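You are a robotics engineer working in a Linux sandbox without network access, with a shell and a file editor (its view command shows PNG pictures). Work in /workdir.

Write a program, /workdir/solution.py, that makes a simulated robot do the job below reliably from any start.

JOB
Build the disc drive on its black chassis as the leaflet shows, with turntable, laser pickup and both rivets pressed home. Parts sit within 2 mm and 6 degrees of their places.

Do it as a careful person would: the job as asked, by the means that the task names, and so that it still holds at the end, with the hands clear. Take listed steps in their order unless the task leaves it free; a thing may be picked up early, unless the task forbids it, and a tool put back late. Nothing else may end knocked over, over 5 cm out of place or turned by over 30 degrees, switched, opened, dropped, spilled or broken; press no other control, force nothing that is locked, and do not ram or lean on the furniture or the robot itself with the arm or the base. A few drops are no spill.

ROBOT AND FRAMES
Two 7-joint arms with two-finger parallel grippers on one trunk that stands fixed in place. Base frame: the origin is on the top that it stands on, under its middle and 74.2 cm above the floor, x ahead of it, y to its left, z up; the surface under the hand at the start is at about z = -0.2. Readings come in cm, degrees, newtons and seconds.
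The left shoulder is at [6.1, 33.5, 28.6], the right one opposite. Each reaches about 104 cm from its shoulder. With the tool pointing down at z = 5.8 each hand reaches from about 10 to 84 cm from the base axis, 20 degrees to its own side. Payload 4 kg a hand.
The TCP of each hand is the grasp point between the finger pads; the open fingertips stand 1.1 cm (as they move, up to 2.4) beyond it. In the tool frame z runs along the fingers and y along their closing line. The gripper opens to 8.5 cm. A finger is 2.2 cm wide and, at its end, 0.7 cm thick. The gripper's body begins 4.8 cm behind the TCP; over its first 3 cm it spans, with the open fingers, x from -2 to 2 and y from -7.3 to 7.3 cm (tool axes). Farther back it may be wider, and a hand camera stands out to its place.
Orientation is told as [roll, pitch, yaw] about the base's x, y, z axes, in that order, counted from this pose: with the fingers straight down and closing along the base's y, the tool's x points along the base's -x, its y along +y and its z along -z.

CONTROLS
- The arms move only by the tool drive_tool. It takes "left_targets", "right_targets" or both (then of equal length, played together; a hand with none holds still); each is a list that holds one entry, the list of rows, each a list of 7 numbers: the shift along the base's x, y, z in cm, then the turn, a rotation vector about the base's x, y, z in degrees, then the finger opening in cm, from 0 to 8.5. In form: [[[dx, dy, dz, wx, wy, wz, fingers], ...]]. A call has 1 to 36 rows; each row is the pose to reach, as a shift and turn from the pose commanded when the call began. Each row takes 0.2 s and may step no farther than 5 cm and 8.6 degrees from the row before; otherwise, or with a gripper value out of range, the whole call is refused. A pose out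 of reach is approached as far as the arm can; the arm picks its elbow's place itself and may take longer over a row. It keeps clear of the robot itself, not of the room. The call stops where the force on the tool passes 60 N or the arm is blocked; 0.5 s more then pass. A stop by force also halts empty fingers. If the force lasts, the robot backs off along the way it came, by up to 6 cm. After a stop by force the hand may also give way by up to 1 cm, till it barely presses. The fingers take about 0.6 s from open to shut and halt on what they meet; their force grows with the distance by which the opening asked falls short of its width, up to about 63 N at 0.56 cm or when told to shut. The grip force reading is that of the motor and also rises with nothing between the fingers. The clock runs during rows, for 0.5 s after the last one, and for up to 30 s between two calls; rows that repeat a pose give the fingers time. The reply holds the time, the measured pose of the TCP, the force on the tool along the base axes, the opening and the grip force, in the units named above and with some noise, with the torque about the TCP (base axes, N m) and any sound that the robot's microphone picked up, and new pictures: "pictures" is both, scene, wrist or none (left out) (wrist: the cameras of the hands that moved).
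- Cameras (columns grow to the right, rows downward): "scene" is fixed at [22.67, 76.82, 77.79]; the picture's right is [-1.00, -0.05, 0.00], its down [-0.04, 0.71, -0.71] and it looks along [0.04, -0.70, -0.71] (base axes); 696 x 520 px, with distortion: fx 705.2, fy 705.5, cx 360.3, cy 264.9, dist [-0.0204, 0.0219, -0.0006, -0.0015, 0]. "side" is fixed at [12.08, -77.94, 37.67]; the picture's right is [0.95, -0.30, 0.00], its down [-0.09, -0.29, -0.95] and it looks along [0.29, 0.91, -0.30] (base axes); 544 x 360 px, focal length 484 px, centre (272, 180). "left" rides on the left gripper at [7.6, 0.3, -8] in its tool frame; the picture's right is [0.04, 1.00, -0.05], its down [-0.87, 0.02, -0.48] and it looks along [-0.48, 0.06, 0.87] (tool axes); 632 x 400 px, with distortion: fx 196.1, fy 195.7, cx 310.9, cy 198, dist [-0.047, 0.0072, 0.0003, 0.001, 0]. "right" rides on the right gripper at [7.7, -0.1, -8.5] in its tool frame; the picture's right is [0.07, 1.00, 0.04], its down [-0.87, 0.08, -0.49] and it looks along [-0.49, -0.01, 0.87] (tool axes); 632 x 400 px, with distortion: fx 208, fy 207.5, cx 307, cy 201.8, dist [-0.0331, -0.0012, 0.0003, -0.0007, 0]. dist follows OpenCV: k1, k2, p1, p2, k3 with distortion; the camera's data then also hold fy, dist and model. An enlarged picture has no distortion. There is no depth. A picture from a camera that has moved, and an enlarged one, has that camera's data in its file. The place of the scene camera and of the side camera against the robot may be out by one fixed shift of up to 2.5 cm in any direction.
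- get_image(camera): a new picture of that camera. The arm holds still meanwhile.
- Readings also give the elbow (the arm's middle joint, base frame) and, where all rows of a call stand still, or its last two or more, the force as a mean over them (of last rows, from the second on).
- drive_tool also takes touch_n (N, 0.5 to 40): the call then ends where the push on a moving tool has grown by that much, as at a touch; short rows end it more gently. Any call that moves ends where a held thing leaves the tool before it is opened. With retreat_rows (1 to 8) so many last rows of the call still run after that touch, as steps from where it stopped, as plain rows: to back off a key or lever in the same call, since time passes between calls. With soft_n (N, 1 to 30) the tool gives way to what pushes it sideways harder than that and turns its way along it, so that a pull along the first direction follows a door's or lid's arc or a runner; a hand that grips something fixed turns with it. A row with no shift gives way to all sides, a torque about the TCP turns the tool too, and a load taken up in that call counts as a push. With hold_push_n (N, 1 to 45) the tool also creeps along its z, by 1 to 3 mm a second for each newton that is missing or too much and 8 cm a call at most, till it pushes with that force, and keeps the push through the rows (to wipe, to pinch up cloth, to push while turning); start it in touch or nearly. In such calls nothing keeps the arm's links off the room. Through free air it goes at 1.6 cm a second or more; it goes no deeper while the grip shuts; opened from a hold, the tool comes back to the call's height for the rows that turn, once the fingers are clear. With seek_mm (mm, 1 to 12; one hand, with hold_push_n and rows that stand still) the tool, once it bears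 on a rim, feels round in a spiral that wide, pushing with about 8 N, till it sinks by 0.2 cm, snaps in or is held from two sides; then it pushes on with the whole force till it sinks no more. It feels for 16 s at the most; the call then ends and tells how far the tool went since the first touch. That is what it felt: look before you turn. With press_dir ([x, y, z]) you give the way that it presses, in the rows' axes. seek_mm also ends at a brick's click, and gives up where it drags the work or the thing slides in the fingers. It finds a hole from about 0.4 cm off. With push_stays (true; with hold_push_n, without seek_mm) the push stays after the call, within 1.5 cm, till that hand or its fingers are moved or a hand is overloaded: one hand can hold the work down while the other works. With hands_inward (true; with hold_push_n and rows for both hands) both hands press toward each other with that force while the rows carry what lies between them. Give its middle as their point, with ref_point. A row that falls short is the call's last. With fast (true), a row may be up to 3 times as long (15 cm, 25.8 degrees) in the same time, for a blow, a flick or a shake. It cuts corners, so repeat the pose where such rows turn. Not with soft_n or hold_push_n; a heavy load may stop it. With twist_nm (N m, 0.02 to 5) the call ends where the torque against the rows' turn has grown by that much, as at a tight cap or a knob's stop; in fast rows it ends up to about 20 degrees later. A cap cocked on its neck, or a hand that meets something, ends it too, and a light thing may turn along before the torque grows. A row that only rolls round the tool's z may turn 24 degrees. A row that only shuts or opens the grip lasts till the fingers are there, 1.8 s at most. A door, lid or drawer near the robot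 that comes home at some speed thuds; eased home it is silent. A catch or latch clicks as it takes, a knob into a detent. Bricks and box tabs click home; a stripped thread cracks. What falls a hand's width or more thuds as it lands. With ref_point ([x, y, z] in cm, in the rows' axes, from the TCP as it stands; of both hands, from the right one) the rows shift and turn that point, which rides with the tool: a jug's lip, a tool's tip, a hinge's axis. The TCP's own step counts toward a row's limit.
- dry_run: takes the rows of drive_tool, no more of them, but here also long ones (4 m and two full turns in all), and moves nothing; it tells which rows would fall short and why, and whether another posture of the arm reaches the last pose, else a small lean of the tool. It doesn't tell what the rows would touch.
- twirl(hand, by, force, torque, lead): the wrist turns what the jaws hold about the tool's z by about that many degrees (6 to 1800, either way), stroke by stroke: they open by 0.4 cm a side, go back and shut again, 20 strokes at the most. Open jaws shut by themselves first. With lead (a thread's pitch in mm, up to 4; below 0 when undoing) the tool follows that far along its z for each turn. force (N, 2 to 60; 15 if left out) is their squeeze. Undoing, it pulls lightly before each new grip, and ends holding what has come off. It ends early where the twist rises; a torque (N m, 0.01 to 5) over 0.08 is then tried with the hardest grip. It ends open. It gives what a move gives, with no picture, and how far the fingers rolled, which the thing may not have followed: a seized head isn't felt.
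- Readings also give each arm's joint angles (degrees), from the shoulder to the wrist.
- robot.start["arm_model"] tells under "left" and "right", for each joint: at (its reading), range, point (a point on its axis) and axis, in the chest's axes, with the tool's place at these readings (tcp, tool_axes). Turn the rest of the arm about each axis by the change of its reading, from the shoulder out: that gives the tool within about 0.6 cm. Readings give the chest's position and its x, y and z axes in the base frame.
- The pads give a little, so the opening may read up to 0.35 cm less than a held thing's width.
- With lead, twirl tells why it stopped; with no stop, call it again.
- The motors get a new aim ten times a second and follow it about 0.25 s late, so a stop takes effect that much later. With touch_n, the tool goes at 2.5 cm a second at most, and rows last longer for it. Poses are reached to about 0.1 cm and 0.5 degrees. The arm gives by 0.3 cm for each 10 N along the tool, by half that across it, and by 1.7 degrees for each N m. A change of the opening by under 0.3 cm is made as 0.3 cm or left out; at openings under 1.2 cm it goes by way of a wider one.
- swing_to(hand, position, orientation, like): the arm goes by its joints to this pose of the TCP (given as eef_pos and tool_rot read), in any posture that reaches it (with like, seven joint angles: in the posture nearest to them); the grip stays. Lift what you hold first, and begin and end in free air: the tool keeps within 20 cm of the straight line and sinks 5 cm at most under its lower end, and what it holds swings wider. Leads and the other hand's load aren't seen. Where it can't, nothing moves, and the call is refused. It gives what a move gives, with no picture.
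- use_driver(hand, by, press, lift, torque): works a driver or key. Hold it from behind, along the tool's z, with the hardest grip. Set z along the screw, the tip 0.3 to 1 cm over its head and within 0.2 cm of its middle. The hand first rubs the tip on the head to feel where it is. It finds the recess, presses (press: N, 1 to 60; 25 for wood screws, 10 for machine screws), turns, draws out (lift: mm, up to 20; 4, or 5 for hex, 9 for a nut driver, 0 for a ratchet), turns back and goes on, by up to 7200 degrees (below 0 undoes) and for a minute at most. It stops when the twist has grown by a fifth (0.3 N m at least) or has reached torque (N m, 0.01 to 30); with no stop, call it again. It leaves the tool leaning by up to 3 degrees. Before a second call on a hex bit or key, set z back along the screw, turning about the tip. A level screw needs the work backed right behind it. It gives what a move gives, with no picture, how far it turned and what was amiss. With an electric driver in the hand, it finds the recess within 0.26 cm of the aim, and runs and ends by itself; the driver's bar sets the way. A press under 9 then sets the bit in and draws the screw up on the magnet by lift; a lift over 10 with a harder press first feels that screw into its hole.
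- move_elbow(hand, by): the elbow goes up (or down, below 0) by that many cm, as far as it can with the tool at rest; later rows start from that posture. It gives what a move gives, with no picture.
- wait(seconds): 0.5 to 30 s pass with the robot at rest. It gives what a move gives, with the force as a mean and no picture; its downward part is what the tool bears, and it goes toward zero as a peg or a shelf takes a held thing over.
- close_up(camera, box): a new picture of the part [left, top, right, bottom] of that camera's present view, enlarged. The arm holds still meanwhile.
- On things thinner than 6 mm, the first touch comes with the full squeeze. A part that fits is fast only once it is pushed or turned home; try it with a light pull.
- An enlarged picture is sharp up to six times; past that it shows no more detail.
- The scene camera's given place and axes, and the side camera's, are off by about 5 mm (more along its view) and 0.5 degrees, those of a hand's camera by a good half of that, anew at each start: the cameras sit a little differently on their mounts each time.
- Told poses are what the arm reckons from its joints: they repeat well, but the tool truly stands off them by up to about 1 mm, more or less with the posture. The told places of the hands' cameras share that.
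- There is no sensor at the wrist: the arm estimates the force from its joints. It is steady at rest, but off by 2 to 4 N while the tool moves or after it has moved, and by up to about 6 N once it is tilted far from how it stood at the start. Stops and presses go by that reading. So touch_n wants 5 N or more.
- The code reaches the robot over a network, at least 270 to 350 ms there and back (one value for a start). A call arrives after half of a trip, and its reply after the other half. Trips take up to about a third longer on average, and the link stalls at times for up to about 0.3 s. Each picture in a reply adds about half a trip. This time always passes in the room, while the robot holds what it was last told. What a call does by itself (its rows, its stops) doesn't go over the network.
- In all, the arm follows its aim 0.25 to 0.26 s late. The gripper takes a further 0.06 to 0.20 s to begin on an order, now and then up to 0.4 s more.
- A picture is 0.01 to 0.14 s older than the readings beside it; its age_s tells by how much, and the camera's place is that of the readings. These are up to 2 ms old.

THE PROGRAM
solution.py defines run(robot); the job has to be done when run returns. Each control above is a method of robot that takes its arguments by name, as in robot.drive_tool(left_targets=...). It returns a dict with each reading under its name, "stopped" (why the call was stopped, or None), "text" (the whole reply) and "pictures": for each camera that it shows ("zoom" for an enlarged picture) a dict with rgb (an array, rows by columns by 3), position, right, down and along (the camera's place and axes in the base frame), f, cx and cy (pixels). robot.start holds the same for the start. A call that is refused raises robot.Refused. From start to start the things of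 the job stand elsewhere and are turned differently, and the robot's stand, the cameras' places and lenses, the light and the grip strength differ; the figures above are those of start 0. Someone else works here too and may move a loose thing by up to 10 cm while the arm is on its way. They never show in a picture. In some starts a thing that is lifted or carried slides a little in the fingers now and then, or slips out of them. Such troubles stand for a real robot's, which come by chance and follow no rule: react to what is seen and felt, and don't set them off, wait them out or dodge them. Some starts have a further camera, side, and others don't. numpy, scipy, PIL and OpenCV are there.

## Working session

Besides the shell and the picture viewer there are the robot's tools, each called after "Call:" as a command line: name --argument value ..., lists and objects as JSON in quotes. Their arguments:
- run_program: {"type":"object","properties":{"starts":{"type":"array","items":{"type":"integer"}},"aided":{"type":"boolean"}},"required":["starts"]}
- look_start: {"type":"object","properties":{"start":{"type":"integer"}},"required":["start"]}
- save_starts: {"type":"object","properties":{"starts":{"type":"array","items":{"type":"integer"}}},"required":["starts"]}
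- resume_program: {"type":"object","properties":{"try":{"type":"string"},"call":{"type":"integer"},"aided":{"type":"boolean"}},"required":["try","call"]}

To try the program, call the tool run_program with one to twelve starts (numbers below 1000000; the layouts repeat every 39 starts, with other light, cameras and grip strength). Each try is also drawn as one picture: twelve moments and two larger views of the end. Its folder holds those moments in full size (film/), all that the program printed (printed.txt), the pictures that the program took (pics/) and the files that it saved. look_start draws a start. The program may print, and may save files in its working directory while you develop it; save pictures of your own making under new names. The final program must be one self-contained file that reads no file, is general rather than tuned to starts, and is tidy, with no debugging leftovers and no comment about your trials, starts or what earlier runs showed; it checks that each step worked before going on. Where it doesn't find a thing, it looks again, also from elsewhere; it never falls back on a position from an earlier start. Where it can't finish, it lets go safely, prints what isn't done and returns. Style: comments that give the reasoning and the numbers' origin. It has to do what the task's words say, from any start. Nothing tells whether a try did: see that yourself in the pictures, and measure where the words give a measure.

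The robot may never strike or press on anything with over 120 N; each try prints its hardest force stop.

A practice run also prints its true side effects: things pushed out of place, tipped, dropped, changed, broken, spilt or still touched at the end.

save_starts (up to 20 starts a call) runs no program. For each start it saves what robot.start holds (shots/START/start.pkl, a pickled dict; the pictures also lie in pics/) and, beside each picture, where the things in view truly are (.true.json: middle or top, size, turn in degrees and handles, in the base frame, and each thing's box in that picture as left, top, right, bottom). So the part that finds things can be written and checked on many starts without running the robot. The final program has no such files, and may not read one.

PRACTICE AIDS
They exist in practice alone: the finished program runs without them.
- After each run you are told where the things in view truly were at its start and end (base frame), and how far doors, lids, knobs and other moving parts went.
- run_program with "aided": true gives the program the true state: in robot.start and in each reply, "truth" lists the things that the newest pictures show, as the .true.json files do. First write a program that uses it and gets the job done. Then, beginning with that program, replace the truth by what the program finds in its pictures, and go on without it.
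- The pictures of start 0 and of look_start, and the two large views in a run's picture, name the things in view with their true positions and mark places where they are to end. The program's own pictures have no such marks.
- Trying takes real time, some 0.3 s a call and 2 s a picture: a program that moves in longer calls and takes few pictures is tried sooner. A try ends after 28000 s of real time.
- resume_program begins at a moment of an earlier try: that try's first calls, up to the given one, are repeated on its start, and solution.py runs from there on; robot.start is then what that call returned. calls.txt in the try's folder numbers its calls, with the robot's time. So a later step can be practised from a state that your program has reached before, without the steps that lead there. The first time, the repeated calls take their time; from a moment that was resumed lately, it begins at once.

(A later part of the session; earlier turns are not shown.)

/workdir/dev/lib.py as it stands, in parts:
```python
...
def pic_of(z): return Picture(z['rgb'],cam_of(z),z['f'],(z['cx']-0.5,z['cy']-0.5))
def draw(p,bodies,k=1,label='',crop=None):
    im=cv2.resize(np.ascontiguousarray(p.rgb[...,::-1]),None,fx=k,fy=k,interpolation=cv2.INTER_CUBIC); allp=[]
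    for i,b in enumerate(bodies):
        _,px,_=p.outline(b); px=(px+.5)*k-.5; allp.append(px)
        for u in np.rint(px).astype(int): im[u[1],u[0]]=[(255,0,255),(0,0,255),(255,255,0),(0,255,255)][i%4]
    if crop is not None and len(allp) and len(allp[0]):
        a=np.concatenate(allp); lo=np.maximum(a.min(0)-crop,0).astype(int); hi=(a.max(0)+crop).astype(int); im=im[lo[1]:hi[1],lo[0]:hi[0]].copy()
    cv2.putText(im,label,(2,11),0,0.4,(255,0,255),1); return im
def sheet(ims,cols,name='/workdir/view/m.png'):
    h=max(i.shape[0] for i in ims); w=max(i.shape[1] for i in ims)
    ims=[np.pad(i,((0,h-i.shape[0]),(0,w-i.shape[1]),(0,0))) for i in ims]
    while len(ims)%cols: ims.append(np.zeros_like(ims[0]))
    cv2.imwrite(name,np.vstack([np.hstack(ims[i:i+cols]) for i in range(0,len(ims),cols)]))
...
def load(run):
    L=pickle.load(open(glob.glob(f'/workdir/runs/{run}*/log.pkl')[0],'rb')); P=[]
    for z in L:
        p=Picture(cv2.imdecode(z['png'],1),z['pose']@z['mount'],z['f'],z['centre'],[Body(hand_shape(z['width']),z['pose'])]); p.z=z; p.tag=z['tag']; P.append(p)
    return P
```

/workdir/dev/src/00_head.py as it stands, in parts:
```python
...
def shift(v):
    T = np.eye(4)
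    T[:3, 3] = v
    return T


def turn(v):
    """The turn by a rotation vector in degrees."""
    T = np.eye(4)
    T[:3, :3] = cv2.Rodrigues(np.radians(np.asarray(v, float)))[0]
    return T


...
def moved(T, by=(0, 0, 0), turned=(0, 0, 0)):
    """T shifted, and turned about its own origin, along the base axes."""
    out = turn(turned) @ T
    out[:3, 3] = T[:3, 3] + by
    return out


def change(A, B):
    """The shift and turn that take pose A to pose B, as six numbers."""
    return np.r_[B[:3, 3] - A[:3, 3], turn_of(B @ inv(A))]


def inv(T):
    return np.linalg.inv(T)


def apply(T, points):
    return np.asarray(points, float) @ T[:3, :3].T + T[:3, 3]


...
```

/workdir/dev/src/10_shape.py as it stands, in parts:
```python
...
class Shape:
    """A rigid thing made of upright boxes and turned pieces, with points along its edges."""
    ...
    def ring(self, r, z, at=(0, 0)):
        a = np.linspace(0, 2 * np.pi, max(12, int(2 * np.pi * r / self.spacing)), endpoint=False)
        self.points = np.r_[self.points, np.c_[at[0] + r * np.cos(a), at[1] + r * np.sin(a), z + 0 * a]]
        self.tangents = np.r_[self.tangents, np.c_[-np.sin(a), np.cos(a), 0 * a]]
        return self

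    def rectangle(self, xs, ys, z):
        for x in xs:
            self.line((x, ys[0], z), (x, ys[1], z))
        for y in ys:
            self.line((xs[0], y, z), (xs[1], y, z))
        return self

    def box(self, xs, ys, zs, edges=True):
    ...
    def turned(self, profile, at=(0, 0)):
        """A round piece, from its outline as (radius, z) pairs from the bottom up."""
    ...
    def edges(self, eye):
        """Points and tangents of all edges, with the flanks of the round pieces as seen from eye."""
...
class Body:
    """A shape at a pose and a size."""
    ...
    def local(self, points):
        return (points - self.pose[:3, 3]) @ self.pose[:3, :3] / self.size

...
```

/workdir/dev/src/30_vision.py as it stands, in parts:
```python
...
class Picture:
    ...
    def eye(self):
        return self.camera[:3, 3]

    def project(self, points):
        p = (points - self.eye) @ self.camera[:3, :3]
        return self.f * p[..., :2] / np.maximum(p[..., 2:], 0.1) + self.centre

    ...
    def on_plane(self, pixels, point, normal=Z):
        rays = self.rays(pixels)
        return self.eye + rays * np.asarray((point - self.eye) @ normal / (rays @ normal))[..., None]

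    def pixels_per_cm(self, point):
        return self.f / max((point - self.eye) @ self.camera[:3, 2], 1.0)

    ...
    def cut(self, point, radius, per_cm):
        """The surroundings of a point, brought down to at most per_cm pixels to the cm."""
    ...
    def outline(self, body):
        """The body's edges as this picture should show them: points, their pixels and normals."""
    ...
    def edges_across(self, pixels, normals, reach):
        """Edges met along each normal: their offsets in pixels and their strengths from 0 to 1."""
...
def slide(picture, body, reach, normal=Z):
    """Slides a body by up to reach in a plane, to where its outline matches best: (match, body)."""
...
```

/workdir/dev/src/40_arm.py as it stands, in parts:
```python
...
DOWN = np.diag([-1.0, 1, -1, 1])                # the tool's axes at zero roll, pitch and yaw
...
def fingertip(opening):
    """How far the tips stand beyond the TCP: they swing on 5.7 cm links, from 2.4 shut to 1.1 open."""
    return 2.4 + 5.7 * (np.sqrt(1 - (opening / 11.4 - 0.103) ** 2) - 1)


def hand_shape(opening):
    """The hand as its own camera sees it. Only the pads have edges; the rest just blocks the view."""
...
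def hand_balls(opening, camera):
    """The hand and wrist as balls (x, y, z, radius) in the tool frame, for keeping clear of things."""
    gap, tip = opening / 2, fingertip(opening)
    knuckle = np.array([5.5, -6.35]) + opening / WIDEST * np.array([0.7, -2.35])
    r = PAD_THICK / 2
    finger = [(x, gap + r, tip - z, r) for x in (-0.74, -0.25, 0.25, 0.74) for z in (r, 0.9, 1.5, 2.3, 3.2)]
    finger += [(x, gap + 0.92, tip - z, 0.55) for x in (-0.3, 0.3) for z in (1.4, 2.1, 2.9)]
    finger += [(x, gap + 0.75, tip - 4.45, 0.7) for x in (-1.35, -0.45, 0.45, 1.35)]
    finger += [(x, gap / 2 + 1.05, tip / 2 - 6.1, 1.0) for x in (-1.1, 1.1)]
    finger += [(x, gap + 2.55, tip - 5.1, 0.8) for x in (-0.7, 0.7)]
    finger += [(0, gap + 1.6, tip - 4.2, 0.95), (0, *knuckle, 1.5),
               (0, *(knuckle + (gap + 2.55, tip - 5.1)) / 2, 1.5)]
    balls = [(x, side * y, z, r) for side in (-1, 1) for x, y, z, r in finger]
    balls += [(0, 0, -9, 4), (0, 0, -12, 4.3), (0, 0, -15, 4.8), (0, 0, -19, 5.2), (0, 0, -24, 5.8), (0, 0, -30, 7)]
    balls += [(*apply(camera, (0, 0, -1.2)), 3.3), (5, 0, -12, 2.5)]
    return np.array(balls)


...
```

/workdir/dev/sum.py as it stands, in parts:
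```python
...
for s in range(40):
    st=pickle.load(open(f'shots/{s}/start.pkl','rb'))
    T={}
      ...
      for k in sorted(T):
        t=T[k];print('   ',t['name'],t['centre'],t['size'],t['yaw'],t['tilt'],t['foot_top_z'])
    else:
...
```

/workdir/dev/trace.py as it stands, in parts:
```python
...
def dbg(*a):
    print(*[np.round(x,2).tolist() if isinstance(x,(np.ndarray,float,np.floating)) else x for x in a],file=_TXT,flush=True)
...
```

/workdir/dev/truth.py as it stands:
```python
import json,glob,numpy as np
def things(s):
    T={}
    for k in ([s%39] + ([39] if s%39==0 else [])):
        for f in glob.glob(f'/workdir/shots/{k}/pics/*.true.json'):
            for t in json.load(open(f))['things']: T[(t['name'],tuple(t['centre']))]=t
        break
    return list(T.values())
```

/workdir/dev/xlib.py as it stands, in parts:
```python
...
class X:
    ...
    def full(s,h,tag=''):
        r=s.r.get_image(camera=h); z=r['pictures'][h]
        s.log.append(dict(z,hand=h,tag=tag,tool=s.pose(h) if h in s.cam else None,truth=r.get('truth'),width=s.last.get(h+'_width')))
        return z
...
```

View /workdir/view/m.png

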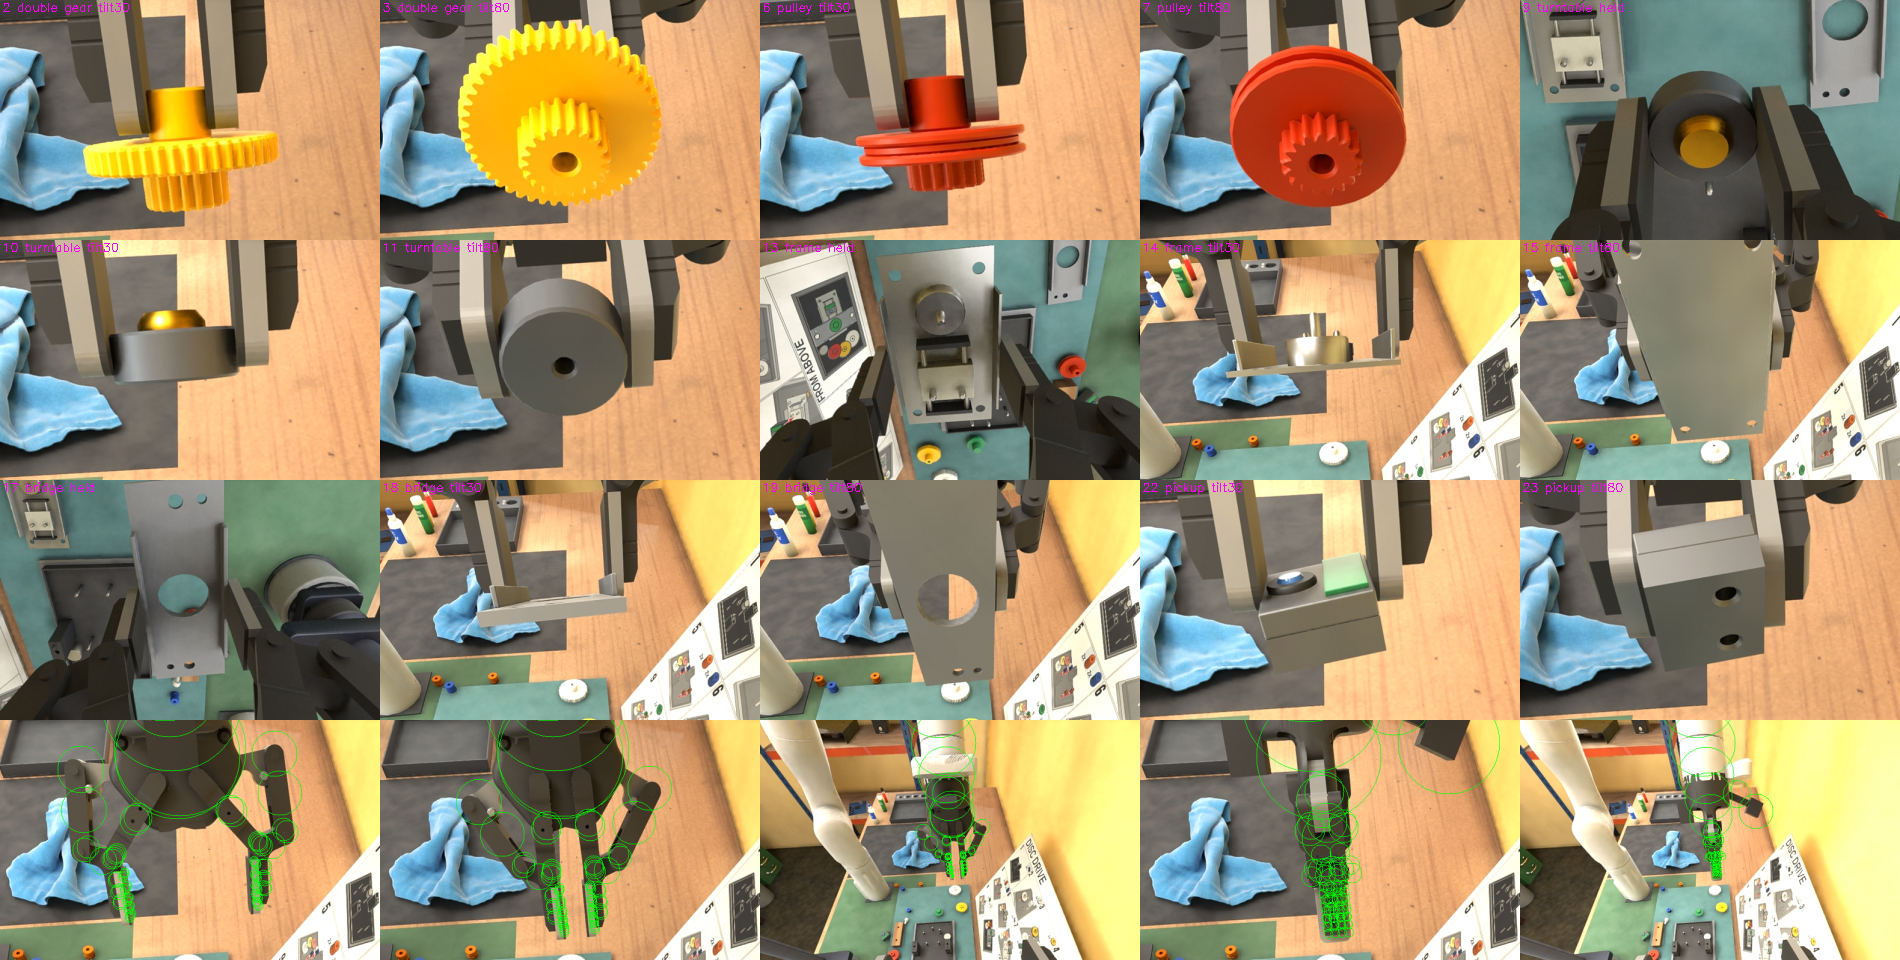

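```bash
cd /workdir; sed -i 's/(5, 0, -12, 2.5)\]/(5, 0, -12, 2.5), (5, -2, -17.5, 3), (5, 2, -17.5, 3)]/' dev/src/40_arm.py
cat > dev/shapefit.py <<'E'
exec(open('/workdir/dev/lib.py').read())
def bundle(make,par,views,size,fixed=(),sig=0.15,rounds=(.2,.12,.08,.05,.03,.02,.015,.015),free=(1,1,1,10,10,10)):
    """views: list of [picture,pose]"""
    keys=[k for k in par if k not in fixed]; p0=dict(par); K=len(keys)
    for r in rounds:
        N=K+6*len(views); H=np.zeros((N,N)); g=np.zeros(N); sh=make(**par); shd=[make(**dict(par,**{k:par[k]+1e-6})) for k in keys]; ms=[]
        for vi,(p,T) in enumerate(views):
            b=Body(sh,T,size[vi] if np.ndim(size) else size); eye=b.local(p.eye); pts,_=sh.edges(eye); W=b.world(pts)
            world,px,nm=p.outline(b)
            from scipy.spatial import cKDTree
            idx=cKDTree(W).query(world)[1]
            pc=p.pixels_per_cm(b.middle); depth=(world-p.eye)@p.camera[:3,2]; lean=((px-p.centre)*nm).sum(1)
            sl=np.c_[p.f*nm,-lean]@p.camera[:3,:3].T/depth[:,None]
            J=np.zeros((len(px),N)); J[:,K+6*vi:K+6*vi+6]=np.c_[sl,np.radians(np.cross(world-T[:3,3],sl))]
            for i,s2 in enumerate(shd):
                q=s2.edges(eye)[0]
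                if len(q)==len(pts): J[:,i]=((b.world(q)[idx]-W[idx])/1e-6*sl).sum(1)
            wd=max(r*pc,1.); off,st=p.edges_across(px,nm,int(2.5*wd)+2); w=st*np.exp(-.5*(off/wd)**2); bi=(np.arange(len(w)),w.argmax(1)); ms.append(w[bi].mean()); ww=w[bi]/wd**2
            H+=(J.T*ww)@J; g+=(J.T*ww)@off[bi]
        H+=np.diag(np.r_[np.full(K,1/sig**2),np.tile(1/np.array(free,float)**2,len(views))]); g[:K]-=np.array([par[k]-p0[k] for k in keys])/sig**2
        d=np.linalg.solve(H,g); sd=np.sqrt(np.diag(inv(H)))
        for i,k in enumerate(keys): par[k]+=d[i]
        for vi,v in enumerate(views): v[1]=moved(v[1],d[K+6*vi:K+6*vi+3],d[K+6*vi+3:K+6*vi+6])
    print(' '.join('%s=%.3f%s'%(k,par[k],'?' if sd[i]>.02 else '') for i,k in enumerate(keys)),'match',np.array(ms))
    return make(**par)
def init(p,shape,T,size,reach=1.0):
    b=Body(shape,T,size); c=p.cut(b.middle,b.radius+reach+1,20); return slide(c,b,reach,p.camera[:3,2])[1].pose
def old(run):
    L=pickle.load(open(glob.glob(f'/workdir/runs/{run}*/log.pkl')[0],'rb')); P=[]
    for z in L:
        p=pic_of(z); T=shift(z['tool'][0]); T[:3,:3]=z['tool'][1]; p.blockers=[Body(hand_shape(z['width']),T)]; p.z=dict(z,pose=T); p.tag=z['tag']; P.append(p)
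    return P
E
cat > dev/t.py <<'E'
exec(open('/workdir/dev/shapefit.py').read())
import collections
R=collections.defaultdict(list)
for s in range(39):
    T=things(s); c=[t for t in T if t['name']=='drive chassis']
    if c:
        k=(c[0]['size'][0]+c[0]['size'][1])/37.0
        for t in T: R[t['name']].append(np.array(t['size'])/k)
for k,v in R.items(): print(k,np.round(np.mean(v,0),3).tolist(),np.std(v,0).max().round(3),end='; ')
print()
A=old('005'); B=load('007'); s2=22.2/22.4
S=lambda prof: Shape(.08).turned(prof)
J={}
J['large']=(lambda R,h,r,H,b,c:S([(R,0),(R,h),(r,h),(r,H)]).ring(b,H).ring(c,0),dict(R=2.25,h=.8,r=.75,H=1.9,b=.27,c=.33),('H',),A[0:4],[48.9,9.2,.2],1.2,1.5,s2,0,(30,90),[42,8,33])
J['clamper']=(lambda p0,p1,c,h0,R,h1,r,H:S([(p0,0),(p1,c),(p1,h0),(R,h0),(R,h1),(r,h1),(r,H)]),dict(p0=1.12,p1=1.28,c=.2,h0=.65,R=1.7,h1=.88,r=.75,H=2.),('R',),A[12:16],[26,.7,.2],1.4,1.5,s2,0,(30,90),[42,8,33])
J['rivet']=(lambda t,c,r,h,R,c2,R2,H:S([(t,0),(r,c),(r,h),(R,h),(R,c2),(R2,H)]),dict(t=.2,c=.2,r=.29,h=1.2,R=.65,c2=2.15,R2=.52,H=2.3),('R',),A[20:24],[20,3.2,1.6],.9,.6,s2,'flip',(30,90),[42,8,33])
J['double']=(lambda p,h0,R,h,r,H,b,c:S([(p,0),(p,h0),(R,h0),(R,h),(r,h),(r,H)]).ring(b,H).ring(c,0),dict(p=.85,h0=.85,R=1.93,h=1.35,r=.65,H=2.4,b=.27,c=.33),('H',),B[0:4],[40.3,19.9,.7],2.3,1.5,1,0,(30,80),[40,4,33])
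J['pulley']=(lambda p,h0,R,h,r,H,b,c,g0,g1:S([(p,0),(p,h0),(R,h0),(R,g0),(R,g1),(R,h),(r,h),(r,H)]).ring(b,H).ring(c,0),dict(p=.78,h0=.62,R=1.9,g0=.75,g1=1.,h=1.15,r=.65,H=2.2,b=.27,c=.33),('R',),B[4:8],[16,3.5,.7],2.1,1.5,1,0,(30,80),[40,4,33])
J['turntable']=(lambda R,h,r,h2,r2,H,c:S([(R,0),(R,h),(r,h),(r,h2),(r2,H)]).ring(c,0),dict(R=1.4,h=.9,r=.72,h2=1.05,r2=.55,H=1.3,c=.28),('R',),B[8:12],[27.3,-19.6,.7],1.1,2.8,1,0,(30,80),[40,4,33])
ims=[]
for n,(mk,par,fx,P,at,zt,w,sz,fl,tilts,Q) in J.items():
    T=shift(at)@(turn(180*X) if fl else np.eye(4)); G=P[0].z['pose'].copy(); G[:3,3]=[at[0],at[1],zt+fingertip(w)]; rel=inv(G)@T
    poses=[T,P[1].z['pose']@rel]
    for t,p in zip(tilts,P[2:]):
        Rh=turn(-t*X)@turn(90*Z)@DOWN; H=shift(Q-Rh[:3,2]*fingertip(w))@Rh; poses.append(H@rel)
    V=[[p,init(p,mk(**par),T,sz)] for p,T in zip(P,poses)]
    for (p,T) in V[2:]: p.blockers.append(Body(hand_shape(w+.1),T@inv(rel)))
    print(n,end=': '); sh=bundle(mk,par,V,sz,fx,free=(.3,.3,.3,3,3,3))
    ims+=[cv2.resize(draw(p,[Body(sh,T,sz)])[:,116:516],(300,300),interpolation=cv2.INTER_AREA) for p,T in V[0:1]+V[2:]]
sheet(ims,6)
E
python3 dev/t.py
```

```text
rubber damper [1.597, 1.597, 1.405] 0.028; motor frame [11.191, 5.698, 1.8] 0.03; large gear [4.646, 4.646, 1.905] 0.028; double gear [4.044, 4.044, 2.404] 0.029; belt pulley [3.799, 3.799, 2.204] 0.03; clamp bridge [4.403, 12.41, 1.098] 0.035; disc clamper [3.399, 3.399, 2.005] 0.029; laser pickup [2.404, 2.995, 1.416] 0.028; disc turntable [2.801, 2.801, 1.303] 0.028; push rivet [1.303, 1.303, 2.304] 0.028; drive chassis [22.4, 14.6, 5.992] 0.031; teal job board [57.976, 29.601, 2.604] 0.076; disc drive leaflet [42.025, 19.271, 26.541] 2.293; 
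large: R=2.302 h=0.830 r=0.778 b=0.467 c=0.310 match [0.09 0.14 0.48 0.24]
clamper: p0=1.190 p1=1.329 c=0.026 h0=0.688 h1=0.957 r=0.755 H=2.031 match [0.55 0.54 0.51 0.63]
rivet: t=0.193 c=0.168 r=0.301 h=1.290 c2=2.250 R2=0.560 H=2.285 match [0.66 0.52 0.48 0.49]
double: p=0.897 h0=0.833 R=2.030 h=1.393 r=0.668 b=0.274 c=0.182? match [0.14 0.26 0.5  0.1 ]
pulley: p=0.865 h0=0.651 g0=0.804 g1=0.995 h=1.189 r=0.669 H=2.231 b=0.279 c=0.236 match [0.59 0.58 0.61 0.49]
turntable: h=0.926 r=0.751 h2=0.933 r2=0.595 H=1.267 c=0.186 match [0.62 0.67 0.62 0.63]
```

View /workdir/view/m.png

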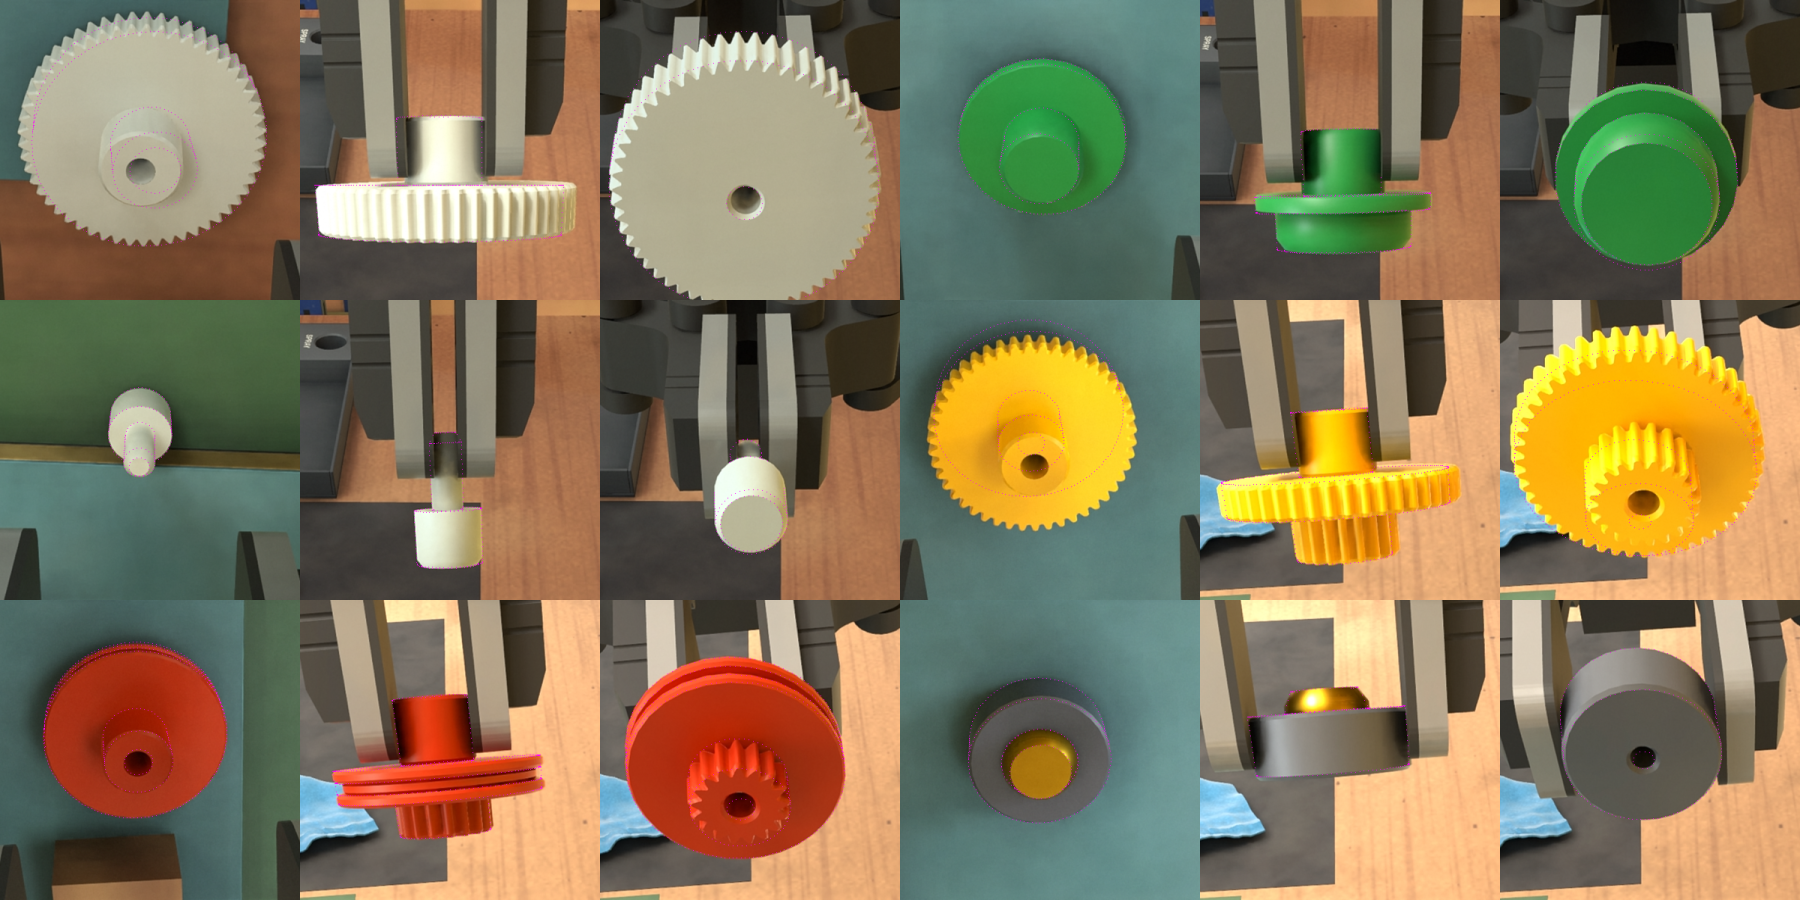

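```bash
cd /workdir; cat > dev/parshapes.py <<'E'
def mk_chassis(L,W,t,fl,rim,ax,ay,ah,bx,by,bh,cx,cy,ch,gr,gt,gc,br,bz,dx0,dx1,dy,dh,dr,dt,mx,my,mr,mh,tx,tw,ty0,ty1,th,hy,hr,px,pr,ph,nw,nz):
    s=Shape(.15)
    s.box((-L,L),(-W,W),(0,fl),edges=False)
    for g in(-1,1):
        s.box((g*L,g*(L-t)),(-W,W),(0,rim),edges=False).box((-L,L),(g*W,g*(W-t)),(0,rim),edges=False)
        s.box((tx-tw,tx+tw),(g*ty0,g*ty1),(fl,th)).ring(hr,th,(tx,g*hy))
        s.turned([(pr,th),(pr,ph-.15),(pr-.08,ph)],(tx+g*px,g*hy))
        for x in(dx0,dx1): s.turned([(dr,fl),(dr,dh-gc),(dt,dh)],(x,g*dy))
    s.rectangle((-L,L),(-W,W),rim).rectangle((t-L,L-t),(t-W,W-t),rim).rectangle((t-L,L-t),(t-W,W-t),fl)
    s.box((-L-nw,L+nw),(-W-nw,W+nw),(0,.2),edges=False).rectangle((-L-nw,L+nw),(-W-nw,W+nw),nz)
    s.turned([(gr,fl),(gr,ah-gc),(gt,ah)],(ax,ay)).turned([(gr,fl),(gr,bh-gc),(gt,bh)],(bx,by)).turned([(br,fl),(br,bz),(gr,bz),(gr,ch-gc),(gt,ch)],(cx,cy))
    return s.turned([(mr,fl),(mr,mh-.1),(mr-.1,mh)],(mx,my))
CH=dict(L=10.5,W=6.6,t=.22,fl=.3,rim=1.3,ax=-6.2,ay=-3.1,ah=2.9,bx=-7.4,by=-.27,bh=3.3,cx=-6.25,cy=2.36,ch=3.9,gr=.24,gt=.14,gc=.2,br=.55,bz=1.3,dx0=-1.86,dx1=7.28,dy=2.,dh=3.4,dr=.24,dt=.14,mx=-4.08,my=4.8,mr=1.2,mh=2.6,tx=-.12,tw=1.77,ty0=4.35,ty1=5.9,th=5.5,hy=5.15,hr=.38,px=1.23,pr=.2,ph=6.,nw=.7,nz=.6)
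def mk_frame(L,W,t,fL,fW,ft,fh,hx,hy,hr,mx,mr,mh,sr,sh,s0,s1,sw,sz,s00,px,py,pr,ph,b0,b1,bt,bw,bh):
    s=Shape(.1).box((-L,L),(-W,W),(0,t)).box((s0,s1),(-sw,sw),(s00,sz))
    s.turned([(mr,t),(mr,mh),(sr,mh),(sr,sh-.15),(sr-.07,sh)],(mx,0))
    for g in(-1,1):
        s.box((-fL,fL),(g*fW,g*(fW-ft)),(0,fh)).ring(hr,t,(hx,g*hy)).ring(hr,t,(-hx,g*hy)).turned([(pr,sz),(pr,ph-.15),(pr-.07,ph)],(px,g*py))
    for x in(b0,b1): s.box((x-bt,x+bt),(-bw,bw),(t,bh))
    return s
FR=dict(L=5.6,W=2.7,t=.15,fL=3.55,fW=2.85,ft=.15,fh=1.2,hx=4.6,hy=2.,hr=.29,mx=-2.78,mr=1.2,mh=1.,sr=.2,sh=1.8,s0=.4,s1=2.77,sw=1.52,sz=1.,s00=.4,px=1.97,py=.8,pr=.2,ph=1.6,b0=-.85,b1=3.93,bt=.13,bw=1.5,bh=.8)
def mk_bridge(L,W,t,fL,ft,fh,R,hy,hr,px,pr):
    s=Shape(.1).box((-W,W),(-L,L),(0,t)).ring(R,t)
    for g in(-1,1): s.box((g*W,g*(W-ft)),(-fL,fL),(t,fh)).ring(hr,t,(0,g*hy)).ring(pr,t,(g*px,g*hy))
    return s
BR=dict(L=6.2,W=2.2,t=.3,fL=3.95,ft=.15,fh=1.1,R=1.4,hy=5.2,hr=.35,px=1.23,pr=.25)
def mk_pickup(W,L,h,hl,g0,g1,gl,gh,lx,r1,h1,r2,H):
    return Shape(.08).box((-W,W),(-L,L),(0,h)).box((g0,g1),(-gl,gl),(h,gh)).turned([(r1,h),(r1,h1)],(lx,0)).turned([(r2+.1,h1),(r2,H)],(lx,0))
PK=dict(W=1.2,L=1.5,h=1.2,hl=.75,g0=.2,g1=1.1,gl=1.3,gh=1.3,lx=-.5,r1=.52,h1=1.32,r2=.22,H=1.42)
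E
cat > dev/t.py <<'E'
exec(open('/workdir/dev/shapefit.py').read()); exec(open('/workdir/dev/parshapes.py').read())
O=old('004'); A=old('005'); B=load('007'); ims=[]
C=shift([29.4,3.6,0.7])@turn([0,0,-92])
V=[[p,init(p,mk_chassis(**CH),C,1)] for i,p in enumerate(O[:12]) if i%4]
sh=bundle(mk_chassis,CH,V,1,('dy',),sig=.3,rounds=(.3,.2,.15,.12,.08,.08,.05,.05,.03,.02),free=(.3,.3,.3,.5,.5,.5))
ims+=[draw(p,[Body(sh,T)]) for p,T in (V[3],V[6])]
print(np.array([change(C,T) for p,T in V]))
def views(P,T,zt,w,tilts=(30,80),Q=(40,4,33)):
    G=P[0].z['pose'].copy(); G[:3,3]=[T[0,3],T[1,3],zt+fingertip(w)]; rel=inv(G)@T
    poses=[T,P[1].z['pose']@rel]
    for t,p in zip(tilts,P[2:]):
        Rh=turn(-t*X)@turn(90*Z)@DOWN; H=shift(Q-Rh[:3,2]*fingertip(w))@Rh; poses.append(H@rel)
    return list(zip(P,poses))
F=shift([34.5,-14.7,.7])@turn([0,0,87]); G=shift([18,-13.5,.7])@turn([0,0,-178]); K=shift([30.1,-37.3,.2])@turn([0,0,-48])
for mk,par,V,fx,sz in((mk_frame,FR,views(B[12:15],F,1.,5.7)+[(O[12],F),(A[28],shift([41.6,-38.9,.2])@turn(-36*Z))],('L',),1),(mk_bridge,BR,views(B[16:19],G,1.,4.4)+[(O[14],G)],('L',),1),(mk_pickup,PK,views(A[24:26],K,.8,2.4),('L','W'),.99),
   (lambda R,r,a,H,b:Shape(.06).turned([(R,0),(R,a),(r,a),(r,H-a),(R,H-a),(R,H)]).ring(b,H),dict(R=.8,r=.68,a=.5,H=1.4,b=.28),views(A[16:17],shift([40.6,8.2,.2]),.6,1.6)[:1] if 0 else [(A[16],shift([40.6,8.2,.2]))],('R','H'),.99)):
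    V=[[p,init(p,mk(**par),T,sz)] for p,T in V]
    sh=bundle(mk,par,V,sz,fx,free=(.3,.3,.3,2,2,2)); ims.append(draw(V[0][0],[Body(sh,V[0][1],sz)]))
sheet(ims,3)
E
python3 dev/t.py
```

```text
L=10.444 W=6.571 t=0.312 fl=1.064? rim=1.440? ax=-6.190 ay=-3.421 ah=2.661? bx=-7.390 by=-0.346 bh=3.242? cx=-6.197 cy=2.295 ch=3.813? gr=0.248 gt=0.163 gc=0.092 br=0.592 bz=1.146? dx0=-1.796 dx1=7.396 dh=3.386? dr=0.247 dt=0.162 mx=-4.028 my=4.807 mr=1.171 mh=2.532? tx=-0.001 tw=1.792 ty0=4.400 ty1=5.992 th=5.308? hy=5.202 hr=0.320 px=1.196 pr=0.198 ph=5.971? nw=0.718 nz=0.579? match [0.65 0.47 0.6  0.64 0.57 0.42 0.58 0.61 0.56]
[[ 0.1  -0.25  0.07 -0.28 -0.24 -0.32]
 [ 0.12 -0.22  0.05 -0.08 -0.39 -0.32]
 [ 0.09 -0.22  0.16  0.03 -0.18 -0.3 ]
 [-0.14 -0.05  0.21 -0.36  0.25 -0.31]
 [-0.16 -0.03  0.22  0.04  0.32 -0.43]
 [-0.15 -0.18  0.13 -1.64  0.13 -0.4 ]
 [ 0.09  0.21  0.01  0.14 -0.72 -0.34]
 [ 0.08  0.19  0.12 -0.12 -0.33 -0.38]
 [ 0.05  0.2   0.11  0.03 -0.12 -0.34]]
W=2.700 t=0.215 fL=3.550? fW=2.828 ft=0.141 fh=1.200? hx=4.595 hy=1.997 hr=0.293 mx=-2.806 mr=1.166 mh=1.151 sr=0.185 sh=1.936 s0=0.382 s1=2.770 sw=1.480 sz=0.990 s00=0.480 px=1.990 py=0.796 pr=0.201 ph=1.595 b0=-0.834 b1=3.950 bt=0.138 bw=1.388 bh=0.882 match [0.75 0.7  0.37 0.62 0.59]
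W=2.214 t=0.300? fL=3.981 ft=0.194 fh=0.987 R=1.385 hy=5.197 hr=0.335 px=1.203 pr=0.223 match [0.82 0.7  0.69 0.72]
h=1.204 hl=0.750? g0=0.197 g1=1.118 gl=1.333 gh=1.277 lx=-0.513 r1=0.529 h1=1.370 r2=0.207 H=1.398 match [0.75 0.64]
r=0.718 a=0.467 b=0.276 match [0.67]
```

View /workdir/view/m.png

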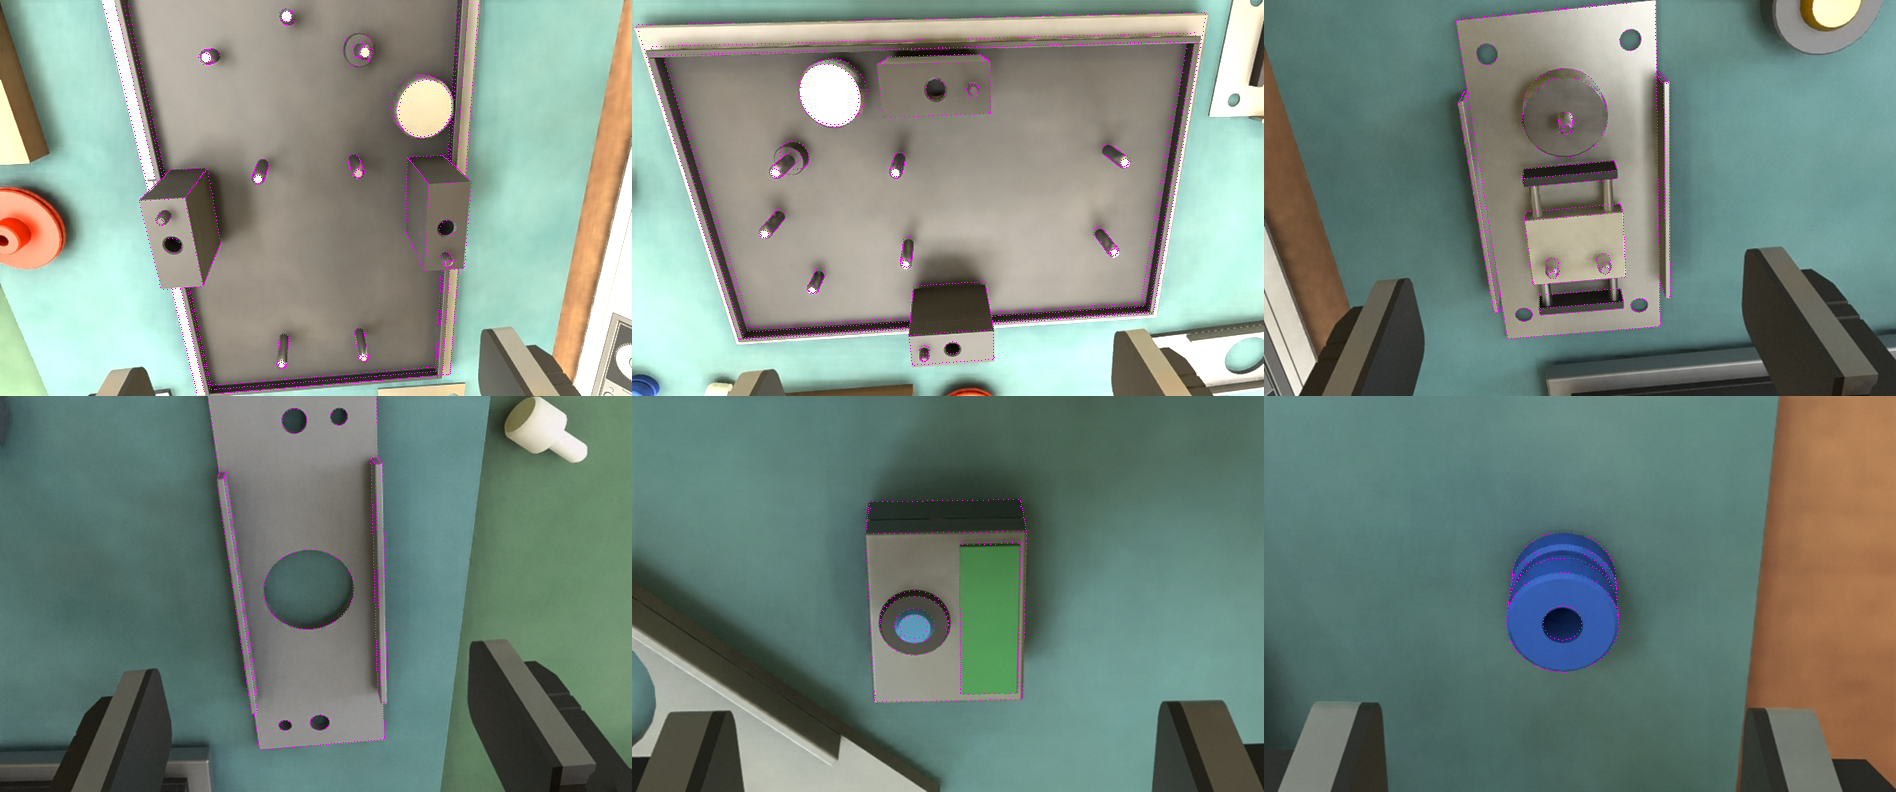

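```bash
cd /workdir; cat > dev/t.py <<'E'
exec(open('/workdir/dev/shapefit.py').read()); exec(open('/workdir/dev/parshapes.py').read())
O=old('004'); A=old('005'); B=load('007'); ims=[]
C=shift([29.4,3.6,0.75])@turn([0,0,-92.35])
CH.update(L=10.5,W=6.6,t=.3,fl=1.0,rim=1.6,ax=-6.2,ay=-3.2,ah=2.8,bx=-7.4,by=-.3,bh=3.3,cx=-6.2,cy=2.35,ch=3.9,gr=.25,gt=.16,gc=.15,br=.6,bz=1.85,dx0=-1.8,dx1=7.4,dh=3.4,dr=.25,dt=.16,mx=-4,my=4.8,mr=1.2,mh=2.6,tx=0,tw=1.8,ty0=4.4,ty1=6,th=5.4,hy=5.2,hr=.33,px=1.2,ph=6.,nw=.7,nz=.7)
V=[[p,init(p,mk_chassis(**CH),C,1)] for i,p in enumerate(O[:12]) if i%4]
sh=bundle(mk_chassis,CH,V,1,('dy','dx0','dx1','hy','fl'),sig=.3,rounds=(.15,.12,.08,.08,.05,.05,.03,.02,.02),free=(.3,.3,.3,.3,.3,.3))
print(np.array([change(C,T) for p,T in V]))
# block and board from the full picture
z=O[8].z; K=np.array([[z['f'],0,z['cx']-.5],[0,z['fy'],z['cy']-.5],[0,0,1]])
def und(u): return cv2.undistortPoints(np.array([[u]],float),K,z['dist'])[0,0]*z['f']+O[8].centre
for u in ((293,248),(291,264),(279,258)): print(apply(inv(V[6][1]),O[8].on_plane(und(u),np.array([0,0,2.45]))))
for s in (0,1,2,5):
    st=pickle.load(open(f'shots/{s}/start.pkl','rb')); z=st['pictures']['scene']; p=pic_of(z); c=[t for t in things(s) if t['name']=='drive chassis'][0]; k=c['size'][0]/22.4
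    T=shift([*c['centre'][:2],c['foot_top_z'][0]])@turn(c['yaw']*Z)
    gx,gy=np.meshgrid(np.arange(-16,2,.05),np.arange(-7,-15,-.05)); W=apply(T,np.dstack([gx,gy,0*gx+1.7])*k)
    ims.append(cv2.remap(p.rgb[...,::-1],p.project(W).astype(np.float32),None,cv2.INTER_CUBIC))
for p in (A[5],A[13],B[9],B[8]):
    b=p.blockers.pop(); ims.append(cv2.resize(draw(p,[b]),(360,228),interpolation=cv2.INTER_AREA))
sheet(ims,4)
E
python3 dev/t.py
```

```text
L=10.399 W=6.490 t=0.227 rim=1.657 ax=-6.212 ay=-3.378 ah=2.562 bx=-7.405 by=-0.303 bh=3.167 cx=-6.199 cy=2.322 ch=3.683 gr=0.252 gt=0.164 gc=0.150? br=0.582 bz=1.896 dh=3.236 dr=0.251 dt=0.164 mx=-4.005 my=4.811 mr=1.202 mh=2.355 tx=-0.003 tw=1.796 ty0=4.403 ty1=6.004 th=5.191 hr=0.317 px=1.201 pr=0.196 ph=5.868 nw=0.818 nz=0.502 match [0.66 0.59 0.46 0.73 0.72 0.71 0.68 0.54 0.69]
[[ 0.09 -0.19  0.16  0.24 -0.18  0.09]
 [ 0.05 -0.22  0.29  0.1   0.02  0.  ]
 [ 0.11 -0.21  0.12  0.22 -0.24 -0.12]
 [-0.15 -0.07  0.2  -0.43  0.19  0.07]
 [-0.15 -0.06  0.21 -0.16  0.08  0.07]
 [-0.15 -0.1   0.17 -0.62  0.2   0.01]
 [ 0.01  0.16  0.14 -0.5   0.08  0.03]
 [ 0.02  0.19  0.12 -0.54  0.12  0.14]
 [ 0.05  0.18  0.26 -0.26  0.03 -0.04]]
[ -2.21 -11.26   1.56]
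[ -2.77 -14.31   1.57]
[ -4.37 -12.94   1.58]
```

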